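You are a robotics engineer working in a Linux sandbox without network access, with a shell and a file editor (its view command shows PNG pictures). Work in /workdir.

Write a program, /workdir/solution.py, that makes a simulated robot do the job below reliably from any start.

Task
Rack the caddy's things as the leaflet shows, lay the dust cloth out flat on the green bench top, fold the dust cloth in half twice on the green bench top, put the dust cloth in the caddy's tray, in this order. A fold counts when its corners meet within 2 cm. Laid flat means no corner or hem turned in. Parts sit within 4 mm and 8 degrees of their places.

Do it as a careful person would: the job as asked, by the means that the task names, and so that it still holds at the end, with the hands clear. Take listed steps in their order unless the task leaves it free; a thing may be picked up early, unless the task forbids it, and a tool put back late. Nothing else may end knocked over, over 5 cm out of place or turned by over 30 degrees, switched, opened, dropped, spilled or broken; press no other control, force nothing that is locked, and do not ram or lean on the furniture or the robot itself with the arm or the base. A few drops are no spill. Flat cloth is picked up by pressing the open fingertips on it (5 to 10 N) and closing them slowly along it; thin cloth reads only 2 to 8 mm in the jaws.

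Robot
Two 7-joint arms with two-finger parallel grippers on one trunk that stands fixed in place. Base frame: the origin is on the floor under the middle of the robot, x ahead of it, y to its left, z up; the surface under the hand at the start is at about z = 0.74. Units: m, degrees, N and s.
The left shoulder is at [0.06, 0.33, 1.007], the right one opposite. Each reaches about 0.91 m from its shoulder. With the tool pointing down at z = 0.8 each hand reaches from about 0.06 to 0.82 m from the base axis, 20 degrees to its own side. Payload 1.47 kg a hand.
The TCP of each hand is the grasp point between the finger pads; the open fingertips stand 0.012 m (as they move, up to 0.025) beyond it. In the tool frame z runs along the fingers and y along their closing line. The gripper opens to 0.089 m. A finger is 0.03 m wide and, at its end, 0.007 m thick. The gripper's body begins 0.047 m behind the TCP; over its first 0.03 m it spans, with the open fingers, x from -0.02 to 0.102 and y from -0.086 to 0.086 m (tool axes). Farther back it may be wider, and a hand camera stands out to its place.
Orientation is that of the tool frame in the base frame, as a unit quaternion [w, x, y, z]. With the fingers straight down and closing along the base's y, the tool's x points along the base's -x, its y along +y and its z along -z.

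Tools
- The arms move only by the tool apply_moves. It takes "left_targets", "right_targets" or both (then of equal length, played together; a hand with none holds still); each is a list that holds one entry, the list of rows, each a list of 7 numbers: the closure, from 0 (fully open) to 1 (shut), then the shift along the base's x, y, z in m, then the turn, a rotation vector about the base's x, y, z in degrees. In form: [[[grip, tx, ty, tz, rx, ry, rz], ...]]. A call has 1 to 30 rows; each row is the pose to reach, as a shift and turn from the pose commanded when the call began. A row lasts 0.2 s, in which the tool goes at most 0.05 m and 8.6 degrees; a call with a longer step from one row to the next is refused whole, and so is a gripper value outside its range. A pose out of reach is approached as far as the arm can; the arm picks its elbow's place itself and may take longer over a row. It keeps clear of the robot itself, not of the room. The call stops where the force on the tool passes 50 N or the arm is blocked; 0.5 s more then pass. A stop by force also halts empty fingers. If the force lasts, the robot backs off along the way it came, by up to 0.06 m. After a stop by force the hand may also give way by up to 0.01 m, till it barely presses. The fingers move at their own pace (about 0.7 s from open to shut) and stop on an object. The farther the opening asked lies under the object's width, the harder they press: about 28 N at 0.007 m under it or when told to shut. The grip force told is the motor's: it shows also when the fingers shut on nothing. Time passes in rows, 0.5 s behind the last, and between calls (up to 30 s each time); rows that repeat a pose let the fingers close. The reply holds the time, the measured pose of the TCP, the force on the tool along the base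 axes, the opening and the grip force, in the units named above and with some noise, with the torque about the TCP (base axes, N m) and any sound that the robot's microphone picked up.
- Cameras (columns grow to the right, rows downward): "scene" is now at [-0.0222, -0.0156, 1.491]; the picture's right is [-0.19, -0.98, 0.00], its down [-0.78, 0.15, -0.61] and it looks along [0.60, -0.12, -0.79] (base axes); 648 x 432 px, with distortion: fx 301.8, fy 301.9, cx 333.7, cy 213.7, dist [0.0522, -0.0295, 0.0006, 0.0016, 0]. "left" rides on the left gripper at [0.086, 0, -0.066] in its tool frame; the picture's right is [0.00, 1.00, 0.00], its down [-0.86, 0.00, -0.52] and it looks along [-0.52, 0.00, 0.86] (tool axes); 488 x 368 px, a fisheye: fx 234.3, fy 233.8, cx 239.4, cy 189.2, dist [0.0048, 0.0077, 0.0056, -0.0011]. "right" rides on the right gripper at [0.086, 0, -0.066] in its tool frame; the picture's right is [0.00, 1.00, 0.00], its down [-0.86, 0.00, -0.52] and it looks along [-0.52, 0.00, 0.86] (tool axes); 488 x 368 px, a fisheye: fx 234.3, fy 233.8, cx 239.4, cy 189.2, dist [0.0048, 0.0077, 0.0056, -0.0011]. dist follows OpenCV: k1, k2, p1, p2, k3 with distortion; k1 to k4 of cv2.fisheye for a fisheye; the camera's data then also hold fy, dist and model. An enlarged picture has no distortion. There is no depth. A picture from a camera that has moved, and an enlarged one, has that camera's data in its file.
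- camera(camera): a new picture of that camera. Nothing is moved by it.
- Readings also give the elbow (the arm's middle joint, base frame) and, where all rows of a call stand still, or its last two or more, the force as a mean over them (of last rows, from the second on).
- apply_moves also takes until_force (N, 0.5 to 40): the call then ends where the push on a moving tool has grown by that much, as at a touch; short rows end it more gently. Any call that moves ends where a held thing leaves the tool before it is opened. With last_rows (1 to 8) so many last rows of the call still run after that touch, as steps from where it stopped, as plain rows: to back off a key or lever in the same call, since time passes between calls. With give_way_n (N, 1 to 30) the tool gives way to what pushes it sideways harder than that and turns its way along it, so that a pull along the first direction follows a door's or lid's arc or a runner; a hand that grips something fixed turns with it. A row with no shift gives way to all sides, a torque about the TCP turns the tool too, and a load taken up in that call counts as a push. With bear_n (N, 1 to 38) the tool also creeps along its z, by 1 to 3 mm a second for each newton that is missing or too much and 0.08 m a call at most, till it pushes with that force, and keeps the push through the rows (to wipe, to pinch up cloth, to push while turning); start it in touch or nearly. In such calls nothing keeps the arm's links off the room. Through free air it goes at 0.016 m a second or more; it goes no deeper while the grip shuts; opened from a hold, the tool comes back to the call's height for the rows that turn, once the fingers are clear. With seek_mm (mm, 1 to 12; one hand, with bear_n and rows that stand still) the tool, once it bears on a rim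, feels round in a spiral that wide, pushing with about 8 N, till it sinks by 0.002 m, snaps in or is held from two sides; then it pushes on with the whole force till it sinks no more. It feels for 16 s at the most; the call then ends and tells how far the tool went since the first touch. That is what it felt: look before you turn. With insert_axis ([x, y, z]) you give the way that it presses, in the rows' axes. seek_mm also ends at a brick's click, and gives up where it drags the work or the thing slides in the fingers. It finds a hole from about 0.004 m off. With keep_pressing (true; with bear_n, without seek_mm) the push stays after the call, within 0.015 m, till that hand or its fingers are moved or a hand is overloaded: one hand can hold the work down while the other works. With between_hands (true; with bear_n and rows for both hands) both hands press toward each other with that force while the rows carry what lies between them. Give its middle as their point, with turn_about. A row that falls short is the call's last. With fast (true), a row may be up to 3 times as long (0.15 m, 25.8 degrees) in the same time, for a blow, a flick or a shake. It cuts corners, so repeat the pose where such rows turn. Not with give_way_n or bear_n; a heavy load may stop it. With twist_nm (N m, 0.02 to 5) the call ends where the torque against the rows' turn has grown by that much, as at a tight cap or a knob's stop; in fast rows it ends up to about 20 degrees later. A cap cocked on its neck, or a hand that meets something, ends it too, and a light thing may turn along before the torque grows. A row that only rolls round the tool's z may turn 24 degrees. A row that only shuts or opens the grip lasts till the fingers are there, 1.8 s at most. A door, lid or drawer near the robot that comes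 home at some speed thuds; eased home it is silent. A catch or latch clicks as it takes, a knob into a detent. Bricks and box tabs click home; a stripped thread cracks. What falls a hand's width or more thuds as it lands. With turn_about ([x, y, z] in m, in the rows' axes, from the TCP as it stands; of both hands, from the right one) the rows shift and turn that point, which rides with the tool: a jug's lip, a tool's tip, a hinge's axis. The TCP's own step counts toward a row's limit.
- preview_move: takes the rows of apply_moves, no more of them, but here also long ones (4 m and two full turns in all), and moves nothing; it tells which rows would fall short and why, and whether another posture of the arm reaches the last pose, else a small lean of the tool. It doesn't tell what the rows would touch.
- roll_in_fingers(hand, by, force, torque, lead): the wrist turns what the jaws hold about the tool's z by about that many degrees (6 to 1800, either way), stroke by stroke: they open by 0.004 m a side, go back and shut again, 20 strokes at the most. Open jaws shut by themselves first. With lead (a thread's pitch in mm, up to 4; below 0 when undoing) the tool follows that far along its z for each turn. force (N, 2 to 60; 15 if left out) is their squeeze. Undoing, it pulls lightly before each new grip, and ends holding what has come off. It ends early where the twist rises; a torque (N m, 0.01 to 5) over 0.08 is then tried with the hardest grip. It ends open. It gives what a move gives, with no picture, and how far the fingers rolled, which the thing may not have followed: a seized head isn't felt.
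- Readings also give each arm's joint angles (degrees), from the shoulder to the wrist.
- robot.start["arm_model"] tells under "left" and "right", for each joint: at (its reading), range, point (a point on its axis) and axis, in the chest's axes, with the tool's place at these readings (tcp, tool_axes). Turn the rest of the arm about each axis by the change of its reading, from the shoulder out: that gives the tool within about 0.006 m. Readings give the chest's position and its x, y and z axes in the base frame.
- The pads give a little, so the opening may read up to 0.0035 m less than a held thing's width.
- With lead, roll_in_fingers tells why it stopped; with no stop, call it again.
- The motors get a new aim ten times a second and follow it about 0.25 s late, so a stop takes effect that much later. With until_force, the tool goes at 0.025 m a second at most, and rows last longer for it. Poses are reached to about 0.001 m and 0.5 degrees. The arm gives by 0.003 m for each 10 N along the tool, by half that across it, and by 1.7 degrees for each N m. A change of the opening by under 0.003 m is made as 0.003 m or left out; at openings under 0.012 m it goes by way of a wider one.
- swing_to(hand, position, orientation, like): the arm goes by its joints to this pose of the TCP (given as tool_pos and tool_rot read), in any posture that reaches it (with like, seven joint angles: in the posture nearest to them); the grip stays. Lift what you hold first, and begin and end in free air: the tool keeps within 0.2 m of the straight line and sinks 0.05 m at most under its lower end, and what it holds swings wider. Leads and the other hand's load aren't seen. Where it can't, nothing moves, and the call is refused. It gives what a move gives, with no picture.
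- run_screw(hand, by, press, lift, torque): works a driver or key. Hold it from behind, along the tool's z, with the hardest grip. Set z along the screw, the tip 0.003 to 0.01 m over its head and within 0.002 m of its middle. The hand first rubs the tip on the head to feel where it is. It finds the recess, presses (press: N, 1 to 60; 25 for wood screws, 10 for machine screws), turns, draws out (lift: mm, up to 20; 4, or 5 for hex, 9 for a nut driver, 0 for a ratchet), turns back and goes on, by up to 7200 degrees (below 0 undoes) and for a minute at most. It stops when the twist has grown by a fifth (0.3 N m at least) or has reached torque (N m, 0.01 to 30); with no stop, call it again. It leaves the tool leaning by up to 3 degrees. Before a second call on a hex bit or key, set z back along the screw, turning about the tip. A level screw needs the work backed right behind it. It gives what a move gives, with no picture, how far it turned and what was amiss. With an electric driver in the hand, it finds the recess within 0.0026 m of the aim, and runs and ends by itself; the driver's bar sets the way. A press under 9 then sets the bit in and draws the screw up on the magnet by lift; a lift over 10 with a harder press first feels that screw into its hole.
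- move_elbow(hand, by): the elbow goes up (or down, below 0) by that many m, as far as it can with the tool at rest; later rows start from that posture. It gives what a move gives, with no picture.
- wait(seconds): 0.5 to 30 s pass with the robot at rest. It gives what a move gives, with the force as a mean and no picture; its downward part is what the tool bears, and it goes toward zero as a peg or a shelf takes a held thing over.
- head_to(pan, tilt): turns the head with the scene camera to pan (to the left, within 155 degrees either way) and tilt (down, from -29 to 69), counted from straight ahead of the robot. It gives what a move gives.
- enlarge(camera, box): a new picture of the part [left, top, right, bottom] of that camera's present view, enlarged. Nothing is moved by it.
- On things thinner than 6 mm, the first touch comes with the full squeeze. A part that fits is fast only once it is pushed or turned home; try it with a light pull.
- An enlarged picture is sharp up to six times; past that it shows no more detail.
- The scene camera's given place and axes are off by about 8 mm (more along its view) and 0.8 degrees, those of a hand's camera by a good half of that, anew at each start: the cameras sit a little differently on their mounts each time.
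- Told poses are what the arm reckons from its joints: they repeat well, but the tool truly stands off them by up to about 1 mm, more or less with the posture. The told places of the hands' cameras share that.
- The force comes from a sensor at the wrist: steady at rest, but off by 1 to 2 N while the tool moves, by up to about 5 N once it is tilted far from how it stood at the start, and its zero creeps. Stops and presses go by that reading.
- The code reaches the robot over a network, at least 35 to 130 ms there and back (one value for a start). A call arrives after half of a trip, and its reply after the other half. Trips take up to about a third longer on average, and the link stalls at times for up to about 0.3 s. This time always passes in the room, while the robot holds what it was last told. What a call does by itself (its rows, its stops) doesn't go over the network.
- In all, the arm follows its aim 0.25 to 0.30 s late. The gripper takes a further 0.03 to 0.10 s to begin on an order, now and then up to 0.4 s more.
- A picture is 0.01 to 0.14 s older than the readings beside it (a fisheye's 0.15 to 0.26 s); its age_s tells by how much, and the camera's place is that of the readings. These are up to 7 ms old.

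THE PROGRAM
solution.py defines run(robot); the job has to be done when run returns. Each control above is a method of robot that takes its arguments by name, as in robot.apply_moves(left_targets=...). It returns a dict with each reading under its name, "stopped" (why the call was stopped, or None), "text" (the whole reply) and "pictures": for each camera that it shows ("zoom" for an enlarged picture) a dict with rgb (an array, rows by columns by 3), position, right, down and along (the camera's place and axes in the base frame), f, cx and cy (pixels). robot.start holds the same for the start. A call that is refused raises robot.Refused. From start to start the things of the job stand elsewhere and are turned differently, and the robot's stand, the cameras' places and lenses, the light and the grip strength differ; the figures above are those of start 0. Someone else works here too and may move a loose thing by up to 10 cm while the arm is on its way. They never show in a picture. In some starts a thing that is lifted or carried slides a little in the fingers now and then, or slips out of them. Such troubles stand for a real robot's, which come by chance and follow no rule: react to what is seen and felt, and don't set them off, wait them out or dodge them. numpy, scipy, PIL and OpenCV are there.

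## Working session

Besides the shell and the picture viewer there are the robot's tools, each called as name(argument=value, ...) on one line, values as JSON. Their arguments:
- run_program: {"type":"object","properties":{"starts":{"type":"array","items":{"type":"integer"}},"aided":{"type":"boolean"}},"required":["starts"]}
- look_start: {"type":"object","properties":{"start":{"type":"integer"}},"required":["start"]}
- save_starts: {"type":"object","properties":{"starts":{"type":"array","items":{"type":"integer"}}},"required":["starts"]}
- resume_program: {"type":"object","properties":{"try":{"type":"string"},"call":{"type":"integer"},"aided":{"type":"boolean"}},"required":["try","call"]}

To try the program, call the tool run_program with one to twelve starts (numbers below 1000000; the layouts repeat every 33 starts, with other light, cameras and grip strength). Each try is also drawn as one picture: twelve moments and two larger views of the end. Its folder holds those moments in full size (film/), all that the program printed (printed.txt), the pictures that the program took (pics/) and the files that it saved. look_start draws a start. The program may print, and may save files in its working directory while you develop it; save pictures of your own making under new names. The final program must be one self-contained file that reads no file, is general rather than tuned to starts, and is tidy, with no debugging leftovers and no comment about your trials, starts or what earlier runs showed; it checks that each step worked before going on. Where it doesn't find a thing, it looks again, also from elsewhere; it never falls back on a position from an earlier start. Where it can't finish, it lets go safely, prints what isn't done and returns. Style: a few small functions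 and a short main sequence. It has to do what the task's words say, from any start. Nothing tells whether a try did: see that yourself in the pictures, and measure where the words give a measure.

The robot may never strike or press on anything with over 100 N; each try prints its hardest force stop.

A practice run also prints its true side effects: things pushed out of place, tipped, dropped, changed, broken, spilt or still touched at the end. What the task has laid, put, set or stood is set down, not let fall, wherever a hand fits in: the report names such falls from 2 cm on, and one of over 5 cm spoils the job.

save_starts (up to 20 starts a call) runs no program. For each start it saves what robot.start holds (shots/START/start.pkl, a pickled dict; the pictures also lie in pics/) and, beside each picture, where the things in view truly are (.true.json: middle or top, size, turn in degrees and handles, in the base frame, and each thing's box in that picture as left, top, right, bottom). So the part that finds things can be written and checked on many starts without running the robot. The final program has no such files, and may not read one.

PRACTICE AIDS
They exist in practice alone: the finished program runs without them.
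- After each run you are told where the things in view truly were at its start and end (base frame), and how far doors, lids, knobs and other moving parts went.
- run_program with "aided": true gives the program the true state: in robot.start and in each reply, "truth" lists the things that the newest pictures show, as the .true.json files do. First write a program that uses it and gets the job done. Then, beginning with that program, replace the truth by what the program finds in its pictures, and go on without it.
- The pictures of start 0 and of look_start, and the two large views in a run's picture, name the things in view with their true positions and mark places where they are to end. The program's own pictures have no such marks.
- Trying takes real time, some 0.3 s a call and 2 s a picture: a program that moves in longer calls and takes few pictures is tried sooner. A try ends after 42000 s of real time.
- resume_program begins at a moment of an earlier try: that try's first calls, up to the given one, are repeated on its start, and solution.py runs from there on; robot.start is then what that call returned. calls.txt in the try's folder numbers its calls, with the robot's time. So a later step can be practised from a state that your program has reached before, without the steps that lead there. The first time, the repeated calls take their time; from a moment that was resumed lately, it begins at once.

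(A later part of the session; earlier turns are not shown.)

```bash
cd /workdir; for s in 10 43 6 1 7 5; do echo == $s; grep -E "cloth|stopped|taut t|shut" runs/008_start$s/log.txt | cut -c1-200 | sed 's/, /,/g; s/ {}//'; done
```

```text
== 10
shut t=25.1 l:[0.5128,0.3794,0.7695] [-5.0,0.0,-0.0] F[-0.5,0.0,6.6] w0.0 g19.7 r:[0.4682,0.2104,0.7704] [-6.0,0.0,0.0] F[0.1,-0.1,7.1] w0.0024 g8.0 
 cloth [[0.713,0.371,0.745],[0.5,0.398,0.745],[0.452,0.21,0.858],[0.67,0.155,0.745]] 0.871 0.46
taut t=35.9 l:[0.5,0.0639,1.0937] [9.0,-0.0,-0.0] F[0.2,0.1,0.0] w0.0 g19.4 r:[0.5,-0.2457,1.0944] [8.0,0.0,0.0] F[0.1,0.1,-0.2] w0.0024 g7.9 
taut cloth [[0.535,-0.006,0.741],[0.458,-0.3,0.772],[0.485,-0.248,1.067],[0.492,-0.295,0.749]] 1.081 0.22
laid cloth [[0.557,-0.115,0.741],[0.711,-0.328,0.741],[0.411,-0.24,0.745],[0.731,-0.311,0.744]] 0.777 0.39
flat0 cloth [[0.557,-0.115,0.741],[0.711,-0.328,0.741],[0.409,-0.257,0.741],[0.731,-0.311,0.744]] 0.776 0.39
smooth cloth [[0.622,-0.087,0.741],[0.704,-0.346,0.741],[0.408,-0.252,0.741],[0.724,-0.331,0.744]] 0.778 0.4
stopped: row 1 (left hand): the arm was blocked (hand on the other arm); 
smooth cloth [[0.622,-0.087,0.741],[0.704,-0.346,0.741],[0.408,-0.252,0.741],[0.724,-0.331,0.744]] 0.778 0.4
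flat1 cloth [[0.622,-0.087,0.741],[0.704,-0.346,0.741],[0.408,-0.252,0.741],[0.724,-0.331,0.744]] 0.778 0.4
shut t=87.2 l:[0.5226,-0.1852,0.8287] [108.0,0.0,-2.0] F[-5.6,18.6,0.1] w0.0 g20.1 r:[0.5527,-0.2855,0.822] [-73.0,-1.0,2.0] F[5.8,-18.5,0.0] w0.0 g20.8 
up cloth [[0.622,-0.087,0.741],[0.704,-0.346,0.741],[0.408,-0.252,0.741],[0.724,-0.331,0.744]] 0.778 0.4
down cloth [[0.622,-0.087,0.741],[0.704,-0.346,0.741],[0.408,-0.252,0.741],[0.724,-0.331,0.744]] 0.778 0.4
fold1 cloth [[0.622,-0.087,0.741],[0.704,-0.346,0.741],[0.408,-0.252,0.741],[0.724,-0.331,0.744]] 0.778 0.4
shut t=114.1 l:[0.5818,-0.2909,0.8809] [-130.0,-22.0,-65.0] F[0.1,6.3,0.8] w0.0 g21.8 
up cloth [[0.622,-0.087,0.741],[0.704,-0.346,0.741],[0.408,-0.252,0.741],[0.724,-0.331,0.744]] 0.778 0.4
down cloth [[0.62,-0.086,0.741],[0.698,-0.345,0.741],[0.403,-0.237,0.741],[0.72,-0.331,0.744]] 0.778 0.4
fold2 cloth [[0.619,-0.07,0.741],[0.656,-0.344,0.741],[0.375,-0.2,0.738],[0.678,-0.333,0.746]] 0.773 0.41
== 43
shut t=19.0 l:[0.5176,0.3825,0.7804] [76.0,0.0,0.0] F[-1.6,0.9,5.7] w0.0 g20.0 r:[0.4716,0.204,0.7797] [76.0,0.0,0.0] F[-2.1,-0.1,6.2] w0.0 g18.7 
 cloth [[0.726,0.372,0.745],[0.511,0.391,0.745],[0.465,0.192,0.755],[0.691,0.161,0.745]] 0.79 0.44
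taut t=30.5 l:[0.5003,0.0645,1.0943] [90.0,-0.0,-0.0] F[0.1,-0.2,0.0] w0.0 g19.3 r:[0.5,-0.2464,1.094] [90.0,-0.0,-0.0] F[0.2,-0.1,0.1] w0.0 g18.8 
taut cloth [[0.726,0.372,0.745],[0.511,0.391,0.745],[0.465,0.192,0.755],[0.691,0.161,0.745]] 0.79 0.44
laid cloth [[0.726,0.372,0.745],[0.511,0.391,0.745],[0.465,0.192,0.755],[0.691,0.161,0.745]] 0.79 0.44
flat0 cloth [[0.726,0.372,0.745],[0.511,0.391,0.745],[0.465,0.192,0.755],[0.691,0.161,0.745]] 0.79 0.44
stopped: row 17 (left hand): the arm was blocked (hand on something outsi
smooth cloth [[0.76,0.347,0.745],[0.54,0.386,0.745],[0.497,0.186,0.757],[0.726,0.144,0.745]] 0.79 0.47
stopped: row 17 (left hand): the force on the tool passed its limit at 54
smooth cloth [[0.728,0.348,0.746],[0.508,0.399,0.745],[0.456,0.182,0.745],[0.686,0.145,0.745]] 0.789 0.48
flat1 cloth [[0.728,0.348,0.746],[0.508,0.399,0.745],[0.456,0.182,0.745],[0.686,0.145,0.745]] 0.789 0.48
shut t=86.3 l:[0.6153,0.3533,0.7711] [78.0,0.0,0.0] F[0.2,-0.1,5.8] w0.0 g8.4 r:[0.5743,0.1823,0.772] [-103.0,1.0,6.0] F[0.0,0.7,6.9] w0.0019 g19.0 
up cloth [[0.737,0.345,0.745],[0.489,0.39,0.745],[0.586,0.18,0.78],[0.567,0.238,0.747]] 0.925 0.39
down cloth [[0.736,0.341,0.745],[0.486,0.38,0.745],[0.526,0.144,0.76],[0.585,0.211,0.75]] 0.797 0.4
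fold1 cloth [[0.697,0.347,0.745],[0.448,0.389,0.745],[0.488,0.153,0.76],[0.546,0.218,0.749]] 0.797 0.41
shut t=114.8 l:[0.4794,0.2967,0.7715] [-17.0,1.0,-0.0] F[0.6,-0.1,6.4] w0.0053 g3.6 
up cloth [[0.633,0.362,0.745],[0.477,0.366,0.764],[0.473,0.29,0.764],[0.526,0.224,0.745]] 0.946 0.21
down cloth [[0.622,0.369,0.745],[0.46,0.353,0.745],[0.473,0.279,0.745],[0.527,0.224,0.745]] 0.799 0.25
fold2 cloth [[0.628,0.398,0.745],[0.465,0.393,0.745],[0.471,0.313,0.745],[0.522,0.259,0.745]] 0.798 0.25
== 6
shut t=21.0 l:[0.4814,0.4607,0.7702] [-57.0,0.0,0.0] F[-0.5,0.0,2.7] w0.0 g21.2 r:[0.4307,0.297,0.7806] [32.0,5.0,4.0] F[-1.8,-0.4,6.4] w0.0 g22.3 
stopped: row 3 (right hand): the held thing left the tool; the commanded 
 cloth [[0.673,0.459,0.745],[0.462,0.473,0.745],[0.419,0.272,0.755],[0.646,0.25,0.745]] 0.79 0.43
taut t=30.5 l:[0.4992,0.125,1.0925] [-41.0,0.0,-0.0] F[-0.3,0.1,-0.1] w0.0 g21.4 r:[0.5004,-0.1854,1.0948] [48.0,-0.0,-0.0] F[-0.2,0.3,0.4] w0.0 g22.3 
taut cloth [[0.673,0.459,0.745],[0.462,0.473,0.745],[0.419,0.272,0.755],[0.646,0.25,0.745]] 0.79 0.43
laid cloth [[0.673,0.459,0.745],[0.462,0.473,0.745],[0.419,0.272,0.755],[0.646,0.25,0.745]] 0.79 0.43
flat0 cloth [[0.673,0.459,0.745],[0.462,0.473,0.745],[0.419,0.272,0.755],[0.646,0.25,0.745]] 0.79 0.43
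stopped: row 17 (left hand): the arm was blocked (hand on something outsi
smooth cloth [[0.711,0.439,0.745],[0.498,0.467,0.745],[0.456,0.264,0.757],[0.685,0.231,0.745]] 0.79 0.46
stopped: row 17 (left hand): the force on the tool passed its limit at 56
smooth cloth [[0.672,0.451,0.746],[0.456,0.482,0.745],[0.415,0.264,0.745],[0.646,0.243,0.745]] 0.789 0.47
flat1 cloth [[0.672,0.451,0.746],[0.456,0.482,0.745],[0.415,0.264,0.745],[0.646,0.243,0.745]] 0.789 0.47
shut t=85.8 l:[0.5629,0.4476,0.7768] [81.0,1.0,0.0] F[0.9,1.1,7.2] w0.0041 g28.2 r:[0.5348,0.2706,0.7721] [-99.0,3.0,16.0] F[0.7,0.6,6.6] w0.0027 g5.5 
up cloth [[0.548,0.474,0.757],[0.577,0.477,0.831],[0.522,0.244,0.792],[0.596,0.248,0.745]] 0.924 0.23
down cloth [[0.623,0.467,0.745],[0.619,0.478,0.76],[0.536,0.238,0.767],[0.564,0.249,0.75]] 0.793 0.27
fold1 cloth [[0.666,0.459,0.747],[0.65,0.481,0.755],[0.563,0.235,0.768],[0.593,0.245,0.749]] 0.792 0.29
shut t=106.9 r:[0.6896,0.3085,0.8733] [-29.0,32.0,64.0] F[-0.2,0.1,0.3] w0.0095 g0.2 
over cloth [[0.666,0.459,0.747],[0.65,0.481,0.755],[0.563,0.235,0.768],[0.593,0.245,0.749]] 0.792 0.29
fold2 cloth [[0.666,0.459,0.747],[0.65,0.481,0.755],[0.563,0.235,0.768],[0.593,0.245,0.749]] 0.792 0.29
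== 1
shut t=24.2 l:[0.6738,0.2448,0.7698] [-98.0,0.0,-0.0] F[-0.3,0.5,7.6] w0.0 g6.8 r:[0.4716,0.2563,0.7827] [77.0,8.0,34.0] F[-1.8,-1.7,8.2] w0.0 g23.0 
 cloth [[0.724,0.437,0.745],[0.509,0.453,0.745],[0.468,0.251,0.755],[0.693,0.225,0.745]] 0.789 0.44
taut t=31.8 l:[0.5006,0.136,1.0945] [-2.0,-0.0,-0.0] F[0.2,0.2,0.2] w0.0 g6.7 r:[0.4997,-0.1751,1.0946] [173.0,-0.0,-0.0] F[0.2,0.1,-0.2] w0.0 g22.9 
taut cloth [[0.724,0.437,0.745],[0.509,0.453,0.745],[0.468,0.251,0.755],[0.693,0.225,0.745]] 0.789 0.44
laid cloth [[0.724,0.437,0.745],[0.509,0.453,0.745],[0.468,0.251,0.755],[0.693,0.225,0.745]] 0.789 0.44
flat0 cloth [[0.724,0.437,0.745],[0.509,0.453,0.745],[0.468,0.251,0.755],[0.693,0.225,0.745]] 0.789 0.44
stopped: row 17 (left hand): the arm was blocked (hand on something outsi
smooth cloth [[0.771,0.415,0.745],[0.54,0.44,0.745],[0.508,0.237,0.757],[0.74,0.206,0.745]] 0.789 0.48
stopped: row 16 (left hand): the force on the tool passed its limit at 54
smooth cloth [[0.74,0.418,0.745],[0.511,0.453,0.745],[0.468,0.236,0.745],[0.702,0.208,0.745]] 0.789 0.48
flat1 cloth [[0.74,0.418,0.745],[0.511,0.453,0.745],[0.468,0.236,0.745],[0.702,0.208,0.745]] 0.789 0.48
shut t=84.6 l:[0.7301,0.4057,0.7976] [-11.0,0.0,0.0] F[-0.4,0.1,0.2] w0.0 g22.5 r:[0.6794,0.224,0.831] [-10.0,61.0,-9.0] F[0.2,0.3,0.1] w0.0 g22.8 
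stopped: row 14 (left hand): the force on the tool passed its limit at 87
over cloth [[0.74,0.416,0.745],[0.512,0.451,0.745],[0.471,0.236,0.745],[0.702,0.207,0.745]] 0.789 0.48
fold1 cloth [[0.7,0.424,0.745],[0.472,0.46,0.745],[0.43,0.242,0.745],[0.664,0.215,0.745]] 0.787 0.49
shut t=107.9 l:[0.6374,0.322,0.7703] [-10.0,0.0,0.0] F[-0.2,0.6,7.5] w0.01 g25.8 
up cloth [[0.728,0.28,0.762],[0.476,0.46,0.745],[0.556,0.231,0.745],[0.645,0.299,0.788]] 0.937 0.29
down cloth [[0.723,0.271,0.741],[0.496,0.465,0.745],[0.54,0.243,0.745],[0.68,0.312,0.778]] 0.794 0.36
fold2 cloth [[0.733,0.305,0.741],[0.499,0.49,0.745],[0.549,0.269,0.745],[0.688,0.343,0.777]] 0.789 0.37
== 7
shut t=25.4 l:[0.6831,0.2013,0.7708] [-50.0,0.0,-0.0] F[-0.2,-0.3,7.4] w0.0 g9.5 r:[0.4871,0.2127,0.7708] [38.0,27.0,22.0] F[-0.4,-0.6,7.8] w0.0 g17.7 
 cloth [[0.719,0.391,0.745],[0.506,0.397,0.745],[0.47,0.202,0.745],[0.701,0.184,0.745]] 0.789 0.44
taut t=34.1 l:[0.5004,0.116,1.0945] [44.0,-0.0,-0.0] F[0.2,-0.2,0.0] w0.0 g9.1 r:[0.5001,-0.1943,1.0947] [131.0,0.0,-0.0] F[0.0,0.0,-0.1] w0.0 g17.5 
taut cloth [[0.719,0.391,0.745],[0.506,0.397,0.745],[0.47,0.202,0.745],[0.701,0.184,0.745]] 0.789 0.44
laid cloth [[0.719,0.391,0.745],[0.506,0.397,0.745],[0.47,0.202,0.745],[0.701,0.184,0.745]] 0.789 0.44
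flat0 cloth [[0.719,0.391,0.745],[0.506,0.397,0.745],[0.47,0.202,0.745],[0.701,0.184,0.745]] 0.789 0.44
stopped: row 17 (left hand): the arm was blocked (hand on something outsi
smooth cloth [[0.756,0.372,0.745],[0.535,0.398,0.745],[0.5,0.203,0.745],[0.738,0.166,0.745]] 0.789 0.47
stopped: row 16 (right hand): the force on the tool passed its limit at 5
smooth cloth [[0.727,0.375,0.745],[0.505,0.41,0.745],[0.465,0.196,0.745],[0.705,0.17,0.745]] 0.789 0.48
flat1 cloth [[0.727,0.375,0.745],[0.505,0.41,0.745],[0.465,0.196,0.745],[0.705,0.17,0.745]] 0.789 0.48
shut t=86.2 l:[0.5004,0.3963,0.7751] [-8.0,25.0,-4.0] F[-0.4,-0.7,-0.1] w0.0 g17.4 r:[0.4615,0.2132,0.7839] [-8.0,25.0,-3.0] F[-1.1,0.9,6.7] w0.0 g15.8 
stopped: row 3 (right hand): the held thing left the tool; the commanded 
over cloth [[0.723,0.372,0.745],[0.5,0.402,0.745],[0.466,0.187,0.745],[0.706,0.166,0.745]] 0.789 0.48
fold1 cloth [[0.723,0.372,0.745],[0.5,0.402,0.745],[0.466,0.187,0.745],[0.706,0.166,0.745]] 0.789 0.48
shut t=102.4 l:[0.5315,0.2895,0.7707] [-7.0,0.0,-0.0] F[-0.7,-1.2,6.8] w0.0093 g21.3 
up cloth [[0.66,0.376,0.745],[0.463,0.313,0.777],[0.529,0.286,0.747],[0.641,0.17,0.745]] 0.931 0.25
down cloth [[0.629,0.399,0.745],[0.455,0.288,0.768],[0.535,0.275,0.745],[0.622,0.201,0.745]] 0.792 0.27
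fold2 cloth [[0.63,0.428,0.745],[0.448,0.328,0.769],[0.527,0.31,0.745],[0.611,0.232,0.745]] 0.792 0.28
== 5
stopped: row 4 (left hand): the force on the tool passed its limit at 50 
shut t=24.1 l:[0.5221,0.4827,0.7705] [83.0,0.0,-0.0] F[0.1,-0.8,7.0] w0.0015 g16.6 r:[0.4951,0.3038,0.7758] [42.0,12.0,10.0] F[0.0,-0.2,0.5] w0.0 g20.3 
 cloth [[0.718,0.503,0.745],[0.494,0.469,0.84],[0.484,0.278,0.758],[0.711,0.291,0.745]] 0.865 0.46
taut t=33.0 l:[0.5003,0.1457,1.0939] [90.0,0.0,0.0] F[0.3,0.0,-0.5] w0.0015 g16.3 r:[0.5006,-0.1663,1.094] [49.0,-0.0,0.0] F[-0.1,-0.1,0.4] w0.0 g20.2 
taut cloth [[0.429,0.098,0.771],[0.474,0.129,1.05],[0.41,0.107,0.781],[0.58,0.232,0.741]] 1.073 0.18
laid cloth [[0.604,0.11,0.741],[0.403,0.12,0.745],[0.578,0.121,0.741],[0.624,0.211,0.741]] 0.8 0.35
flat0 cloth [[0.604,0.11,0.741],[0.404,0.124,0.746],[0.578,0.121,0.741],[0.624,0.211,0.741]] 0.799 0.35
smooth cloth [[0.663,0.204,0.752],[0.48,0.102,0.745],[0.632,0.173,0.741],[0.65,0.285,0.741]] 0.781 0.37
smooth cloth [[0.534,0.316,0.748],[0.396,0.14,0.741],[0.509,0.268,0.741],[0.505,0.39,0.741]] 0.79 0.39
flat1 cloth [[0.534,0.316,0.748],[0.396,0.14,0.741],[0.509,0.268,0.741],[0.505,0.39,0.741]] 0.79 0.39
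shut t=93.5 l:[0.5121,0.3341,0.772] [66.0,0.0,-0.0] F[0.2,-1.6,7.1] w0.0073 g4.4 r:[0.4604,0.2241,0.767] [-114.0,0.0,0.0] F[-1.5,-0.3,6.1] w0.0 g8.5 
stopped: row 4 (left hand): the held thing left the tool; the commanded p
up cloth [[0.532,0.32,0.746],[0.397,0.14,0.741],[0.509,0.268,0.741],[0.504,0.392,0.741]] 0.78 0.37
down cloth [[0.538,0.323,0.75],[0.409,0.135,0.741],[0.51,0.268,0.741],[0.5,0.391,0.742]] 0.778 0.39
fold1 cloth [[0.551,0.327,0.743],[0.414,0.133,0.741],[0.522,0.264,0.741],[0.511,0.392,0.741]] 0.773 0.43
shut t=125.2 r:[0.5907,0.3182,0.7717] [69.0,13.0,32.0] F[-1.4,-1.7,7.2] w0.0035 g9.7 
over cloth [[0.558,0.322,0.743],[0.414,0.133,0.741],[0.521,0.262,0.741],[0.523,0.389,0.741]] 0.776 0.41
fold2 cloth [[0.56,0.323,0.744],[0.414,0.133,0.741],[0.522,0.262,0.741],[0.52,0.39,0.741]] 0.775 0.43
```

```bash
cd /workdir; ls; ls dev runs; cat dev/lib0.py; cat dev/cl0.py
```

```text
dev
pics
runs
shots
solution.py
start0
dev:
cam.py
cl0.py
fake.py
kin.py
lib0.py
show.py
x.sh

runs:
003_start0
004_start0
004_start1
004_start10
004_start2
004_start3
004_start4
004_start5
004_start6
004_start7
004_start8
004_start9
005_start10
006_start10
007_start0
007_start18
007_start30
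007_start34
007_start35
007_start42
008_start1
008_start10
008_start43
008_start5
008_start6
008_start7
import numpy as np
import cv2
from scipy.spatial.transform import Rotation as Rot

SHOULDER = {"left": np.array([0.06, 0.33]), "right": np.array([0.06, -0.33])}
SIDE = {"left": 1, "right": -1}
OPEN = 0.089

def unit(deg):
    return np.array([np.cos(np.radians(deg)), np.sin(np.radians(deg))])
def heading(v):
    return np.degrees(np.arctan2(v[1], v[0]))
def wrap(a, about=0.0, period=360.0):
    return (a - about + period / 2) % period - period / 2 + about
def pose(xy, z, yaw, lean=(0, 0), width=OPEN):
    return np.array([xy[0], xy[1], z, yaw, lean[0], lean[1], width], float)
def rotation(p):
    return Rot.from_rotvec([p[5], -p[4], 0], degrees=True) * Rot.from_euler("xz", [180, p[3]], degrees=True)
def P(p, **k):
    q=np.array(p,float)
    for n,v in k.items():
        if n=='xy': q[:2]=v
        elif n=='dxy': q[:2]+=v
        elif n=='lean': q[4:6]=v
        elif n[0]=='d': q[dict(x=0,y=1,z=2,yaw=3,w=6)[n[1:]]]+=v
        else: q[dict(x=0,y=1,z=2,yaw=3,w=6)[n]]=v
    return q

class Rig:
    def __init__(s, robot):
        s.robot = robot; s.now = dict(robot.start); s.width = {h: s.now[h+'_gripper_width'] if s.now.get(h+'_grip_force',0)<5 else 0 for h in SIDE} if 'left_gripper_width' in s.now else None
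        if s.width is None:
            s.call('wait',seconds=0.5); s.width = {h: s.now[h+'_gripper_width'] if s.now.get(h+'_grip_force',0)<5 else 0 for h in SIDE}
    def call(s, name, **k):
        r = getattr(s.robot, name)(**k); s.now.update(r); return r
    def at(s, h):
        w, x, y, z = s.now[h + "_tool_rot"]; R = Rot.from_quat([x, y, z, w]); p = np.array(s.now[h + "_tool_pos"])
        f = R.apply([0, 0, 1]); n = np.hypot(f[0], f[1]) + 1e-9
        lean = f[:2] / n * np.degrees(np.arctan2(n, -f[2]))
        side = (Rot.from_rotvec([-lean[1], lean[0], 0], degrees=True) * R).apply([1, 0, 0])
        return pose(p, p[2], wrap(heading(side), heading(p[:2] - SHOULDER[h])), lean, s.width[h])
    def move(s, step=0.04, turn=7.5, gstep=1.0, hold=0, opts={}, **paths):
        hands = list(paths); start = np.array([s.at(h) for h in hands])
        keys = np.stack([np.atleast_2d(paths[h]) for h in hands], 1)
        rows = []; a = start
        for b in keys:
            d = b - a
            n = max(1, int(np.ceil(max(np.linalg.norm(d[:, :3], axis=1).max() / step, np.linalg.norm(d[:, 3:6], axis=1).max() / turn, np.abs(d[:,6]).max()/gstep))))
            rows += [a + d * (i + 1) / n for i in range(n)]; a = b
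        rows += [a] * hold
        while rows:
            n = 30 if len(rows)<=30 and np.abs(np.array(rows)[:,:,3]-start[:,3]).max()<160 else 20
            part, rows = rows[:n], rows[n:]
            t = {}
            for k, h in enumerate(hands):
                R0 = rotation(start[k]).inv()
                t[h + "_targets"] = [[[float(np.clip(1 - p[k][6] / OPEN, 0, 1)), *map(float, p[k][:3] - start[k][:3]), *map(float, (rotation(p[k]) * R0).as_rotvec(degrees=True))] for p in part]]
                s.width[h] = part[-1][k][6]
            r = s.call("apply_moves", **t, **opts)
            if r["stopped"]: print('stopped:',r['stopped'][11:75]); return r["stopped"]
            start = part[-1]
    def swing(s, h, p):
        x, y, z, w = rotation(p).as_quat(); az = heading(p[:2] - SHOULDER[h])
        like = [-SIDE[h] * az, 10, 0, 100, 0, 70, SIDE[h] * wrap(p[3] - az)]
        return s.call("swing_to", hand=h, position=[float(v) for v in p[:3]], orientation=[float(v) for v in (w, x, y, z)], like=[float(v) for v in like])
    def park(s,h):
        s.swing(h,pose((0.22,0.68*SIDE[h]),1.08,65*SIDE[h]))
    def log(s, tag='', hands=('left','right')):
        print(f"{tag} t={s.now['t']}", *[f"{h[0]}:{np.round(s.at(h)[:3],4).tolist()} {np.round(s.at(h)[3:6]).tolist()} F{s.now[h+'_contact_force']} w{s.now[h+'_gripper_width']} g{s.now[h+'_grip_force']}" for h in hands], s.now.get('sound',''))
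    def zoom(s, X, r, cam='scene'):
        if not hasattr(s,'scene'): s.scene=s.call('camera',camera='scene')['pictures']['scene']
        p=s.scene; d=np.array(X)-p['position']; z=d@p['along']; u=p['cx']+p['f']*(d@p['right'])/z; v=p['cy']+p['f']*(d@p['down'])/z; k=p['f']*r/z
        return s.call('enlarge',camera=cam,box=[int(max(0,u-1.5*k)),int(max(0,v-k)),int(min(648,u+1.5*k)),int(min(432,v+k))])['pictures']['zoom']
    def thing(s,n): 
        return next((t for t in s.now.get('truth',[]) if t['name']==n),None)
    def cloth(s,tag=''):
        t=s.thing('dust cloth')
        if t: print(tag,'cloth',t['own_corners'],t['top_z'],t['lies_open'],{k:v for k,v in t.items() if k not in('name','centre','corners','top_z','own_corners','lies_open','box')}); return np.array(t['own_corners'])

def slack(h, p):
    """How much farther the wrist could stretch from the shoulder at this pose."""
    axis = rotation(p).apply([0, 0, 1]); d = p[:3] - 0.247 * axis - np.r_[SHOULDER[h], 1.007]
    along = d @ axis
    return 0.635 - np.hypot(along, np.sqrt(d @ d - along ** 2) - 0.076)
def leaned(h, p, way=None):
    way = unit(heading(p[:2] - SHOULDER[h]) if way is None else way)
    for a in range(0, 62, 2):
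        q = P(p, lean=p[4:6] + a * way)
        if slack(h, q) > 0: break
    return q
import os
START=int(os.getcwd().split('start')[-1])
S=0.30
def U(v): v=np.array(v,float)[:2]; return v/np.linalg.norm(v)
def tip_pose(h,xy,z,ridge,w,lean=0,yaw=None,up=0.05):
    az=heading(np.array(xy)-SHOULDER[h]); yaw=wrap(ridge,az,180) if yaw is None else yaw
    way=unit(wrap(ridge,az,180))
    for a in range(lean,62,2):
        p=pose(xy,z+0.015*np.sin(np.radians(a)),yaw,a*way,w); p[:3]-=0.0245*rotation(p).apply([0,0,1])
        if slack(h,P(p,dz=up))>0: break
    return p
def tip(p): return p[:3]+0.0245*rotation(p).apply([0,0,1])
def at_tip(p,xyz): q=p.copy(); q[:3]+=np.array(xyz)-tip(p); return q
def pinch(g,force=7,**ps):
    g.move(**{h:[P(p,dz=0.04),P(p,dz=0.005)] for h,p in ps.items()})
    g.move(**{h:g.at(h) for h in ps},hold=4,opts=dict(bear_n=force)); g.log('bear',ps)
    g.move(**{h:[P(g.at(h),w=p[6]*0.6),P(g.at(h),w=p[6]*0.3),P(g.at(h),w=0)] for h,p in ps.items()},hold=1,opts=dict(bear_n=force)); g.log('shut',ps)
def look(g,c,tag,r=0.19):
    g.zoom(c,r); return g.cloth(tag)
def aside(g,hands=SIDE):
    g.move(**{h:[P(g.at(h),dz=0.05),pose((0.40,0.45*SIDE[h]),1.02,wrap(g.at(h)[3],20*SIDE[h],180) if abs(g.at(h)[3])>100 else g.at(h)[3],width=0.03)] for h in hands},step=0.048,turn=8.3)
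def goto(g,**ps):
    g.move(**{h:[leaned(h,P(p,z=0.90))] for h,p in ps.items()},step=0.048,turn=8.3)
def extract(g,pair,mode,yc,x0,w=0.028):
    C=np.array(g.thing('dust cloth')['own_corners']); c=C.mean(0)[:2]
    kl,kr=pair; along=U(C[kl]-C[kr]); inw=np.array([along[1],-along[0]]); inw*=np.sign(inw@(c-C[kl,:2]))
    ps={};off={}
    for h,k in(('left',kl),('right',kr)):
        a=U(C[(k+1)%4]-C[k]);b=U(C[(k-1)%4]-C[k])
        if abs(a@along)<abs(b@along):a,b=b,a
        m=mode[h[0]]
        da,db,ridge={'perp':(0.014,0.013,heading(b)),'par':(0.010,0.018,heading(a)),'diag':(0.017,0.017,heading(a+b))}[m]
        ps[h]=tip_pose(h,C[k,:2]+da*a+db*b,0.7465,ridge,w,lean=34 if (h=='right' and kl==3) else 0,yaw=wrap(ridge,-80,180) if (h=='left' and kl==3) else None); off[h]=da
    for h in('right','left'): g.swing(h,leaned(h,P(ps[h],z=0.9)))
    pinch(g,**ps); g.call('camera',camera='left');g.call('camera',camera='right')
    g.move(**{h:leaned(h,P(g.at(h),dz=0.12)) for h in SIDE},step=0.03);g.log('lift');g.cloth()
    turn=wrap(90-heading(along)); way=1 if kl==1 else -1
    yaw={h:ps[h][3]+turn for h in SIDE}
    def both(x,z,half,w=0,pitch=0): return {h:leaned(h,at_tip(pose((0,0),0,yaw[h],width=w),[x,yc+SIDE[h]*half,z]),0) for h in SIDE}
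    def fix(d,x,z,half): return {h:at_tip(p,[x,yc+SIDE[h]*half,z]) for h,p in d.items()}
    B=lambda x,z,half,w=0: fix(both(x,z,half,w),x,z,half)
    if kl==1: g.move(**{h:leaned(h,P(g.at(h),z=1.08)) for h in SIDE},step=0.04)
    g.move(**B(0.5,1.07,0.115),step=0.04);g.log('hang')
    g.move(**B(0.5,1.07,0.155),step=0.005,opts=dict(until_force=3));g.log('taut')
    half=min(0.148,(tip(g.at('left'))[1]-tip(g.at('right'))[1])/2-0.002)
    look(g,[0.5,yc,0.93],'taut',0.2)
    if way==1:
        pts=[(x0+0.355,1.06),(x0+0.31,1.0),(x0+0.06,0.765),(x0+0.025,0.748)]
    else:
        pts=[(x0-0.04,1.04),(x0-0.04,0.86),(x0+0.05,0.78),(x0+0.27,0.765),(x0+0.31,0.748)]
    g.move(**B(*pts[0],half),step=0.035,hold=2)
    g.move(**{h:[B(*q,half)[h] for q in pts[1:]] for h in SIDE},step=0.025);g.log('laid');g.cloth('laid')
    g.move(**{h:g.at(h) for h in SIDE},hold=2,opts=dict(bear_n=4))
    d={}
    for h in SIDE:
        p=g.at(h);n=unit(p[3]+90);n*=np.sign(n@np.array([-way,SIDE[h]]));d[h]=[P(p,dxy=n*w/2*f,w=w*f) for f in(0.5,0.75,1,1.2)]
    g.move(**d,opts=dict(bear_n=4));g.log('unpinch')
    aside(g)
    return look(g,[x0+0.17,yc,0.74],'flat0')
def order(C):
    C=C[:,:2];c=C.mean(0);a=np.array([heading(p-c) for p in C])
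    return [C[np.argmin(abs(wrap(a-t)))] for t in(135,-135,-45,45)]  # near-left near-right far-right far-left
def smooth(g,C,c):
    for pair in((3,2),(0,1)):
        Q=np.array(order(C));m=Q.mean(0);ideal=np.array([[-1,1],[-1,-1],[1,-1],[1,1]])*S/2
        q=Q-m;a=np.degrees(np.arctan2((ideal[:,0]*q[:,1]-ideal[:,1]*q[:,0]).sum(),(ideal*q).sum()))
        T=m+ideal@np.array([unit(a),unit(a+90)])*1.02
        ps={};to={}
        for h,k in zip(('left','right'),pair):
            d=U(m-Q[k]);ps[h]=tip_pose(h,Q[k]+0.02*d,0.742,0,0.0);to[h]=T[k]-Q[k]
        print('drag',pair,{h:v.round(3) for h,v in to.items()})
        goto(g,**ps);g.move(**{h:P(p,dz=0.006) for h,p in ps.items()})
        g.move(**{h:[g.at(h)]*3+[P(g.at(h),dxy=to[h])] for h in ps},step=0.005,opts=dict(bear_n=3));g.log('dragged')
        g.move(**{h:P(g.at(h),dz=0.05) for h in ps})
        g.call('enlarge',camera='scene',box=[224,120,444,270]);C2=g.cloth('smooth');C=C if C2 is None else C2
    aside(g);return look(g,c,'flat1')
def lay(g,ps,d,length,release):
    """ps: pinch poses; lift by length, lay toward direction d"""
    t={h:tip(g.at(h)) for h in ps};p0={h:g.at(h) for h in ps}
    def K(s,z,ln=0): return {h:at_tip(leaned(h,at_tip(P(p0[h],lean=p0[h][4:6]-d*ln),[*(t[h][:2]+d*s),0.74+z])),[*(t[h][:2]+d*s),0.74+z]) for h in ps}
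    g.move(**K(0,length+0.025),step=0.02);g.log('up',ps);look(g,[*np.mean(list(t.values()),0)[:2],0.82],'up')
    g.move(**{h:[K(*k)[h] for k in[(-0.06,length+0.015),(-0.03,length-0.025),(length-0.07,0.04,release/2),(length-0.04,0.010,release)]] for h in ps},step=0.02,turn=6);g.log('down',ps);g.cloth('down')
    g.move(**{h:P(g.at(h),w=0.016) for h in ps},hold=1)
    g.move(**{h:[P(g.at(h),dxy=d*0.035),P(g.at(h),dxy=d*0.04,dz=0.04)] for h in ps},step=0.012)
def fold_mid(g,C,c,way,w,release):
    Q=order(C);ml=(Q[0]+Q[3])/2;mr=(Q[1]+Q[2])/2;a=U(ml-mr);d=np.array([a[1],-a[0]])*way
    ps={'left':tip_pose('left',ml-0.02*a,0.742,heading(a),w,yaw=wrap(heading(a),90)),'right':tip_pose('right',mr+0.02*a,0.742,heading(a),w,yaw=wrap(heading(-a),-90))}
    goto(g,**ps);pinch(g,**ps);lay(g,ps,d,0.15,release);aside(g)
    return look(g,c,'fold1')
def fold_over(g,C,c,way,w,l0,l1):
    Q=order(C);src,dst=((0,1),(3,2)) if way==1 else ((3,2),(0,1));ps={};to={}
    a=U(Q[0]+Q[3]-Q[1]-Q[2]);d=np.array([a[1],-a[0]])*way
    for h,i,j in zip(('left','right'),src,dst):
        ps[h]=tip_pose(h,Q[i]-SIDE[h]*a*(w/2+0.002)+d*0.008,0.742,heading(d),w,lean=l0);to[h]=Q[j]-SIDE[h]*a*(w/2+0.002)-d*0.008
    goto(g,**ps);pinch(g,**ps);path={}
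    for h in ps:
        p=g.at(h);t=tip(p);path[h]=[]
        for f in np.linspace(0.1,1,10):
            z=0.74+0.012*f+0.11*np.sin(np.pi*f)**0.8 if f<1 else 0.755;xy=t[:2]+(to[h]-t[:2])*(1-np.cos(np.pi*f))/2
            ln=p[4:6]*(1-f)+f*l1*unit(0);path[h].append(at_tip(leaned(h,at_tip(P(p,lean=ln),[*xy,z]),0),[*xy,z]))
    g.move(**path,step=0.025,turn=7);g.log('over');look(g,c,'over')
    g.move(**{h:P(g.at(h),w=0.02) for h in ps},hold=1)
    g.move(**{h:[P(g.at(h),dxy=d*0.03),P(g.at(h),dxy=d*0.035,dz=0.04)] for h in ps},step=0.012);aside(g)
    return look(g,c,'fold1')
def rect(C,fold):
    C=C[:,:2];s=C[np.argsort(C[:,1])];r=s[:2].mean(0);l=s[2:].mean(0);a=U(l-r);n=np.array([a[1],-a[0]])*fold
    return l,r,a,n
def fold2_mid(g,C,c,fold,w,release,two=False):
    l,r,a,n=rect(C,fold);m=(l+r)/2+n*0.07
    ps={'left':tip_pose('left',m,0.744,heading(n),w)}
    goto(g,**ps);pinch(g,**ps);lay(g,ps,a,0.15,release);aside(g,['left'])
    return look(g,c,'fold2')
def fold2_over(g,C,c,fold,w):
    l,r,a,n=rect(C,fold);s=l+n*0.07-a*0.012;e=r+n*0.07+a*0.012
    p=tip_pose('right',s,0.744,heading(a),w,lean=30);goto(g,right=p);pinch(g,right=p);p=g.at('right');path=[]
    for f in np.linspace(0.1,1,10):
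        z=0.74+0.012*f+0.11*np.sin(np.pi*f)**0.8 if f<1 else 0.757
        path.append(at_tip(P(p,lean=p[4:6]*(1-f)-f*45*a),[*(s+(e-s)*(1-np.cos(np.pi*f))/2),z]))
    g.move(right=path,step=0.025);look(g,c,'over');g.move(right=P(g.at('right'),w=0.02),hold=1);g.move(right=[P(g.at('right'),dxy=-a*0.03),P(g.at('right'),dxy=-a*0.035,dz=0.04)],step=0.012);aside(g,['right'])
    return look(g,c,'fold2')
```

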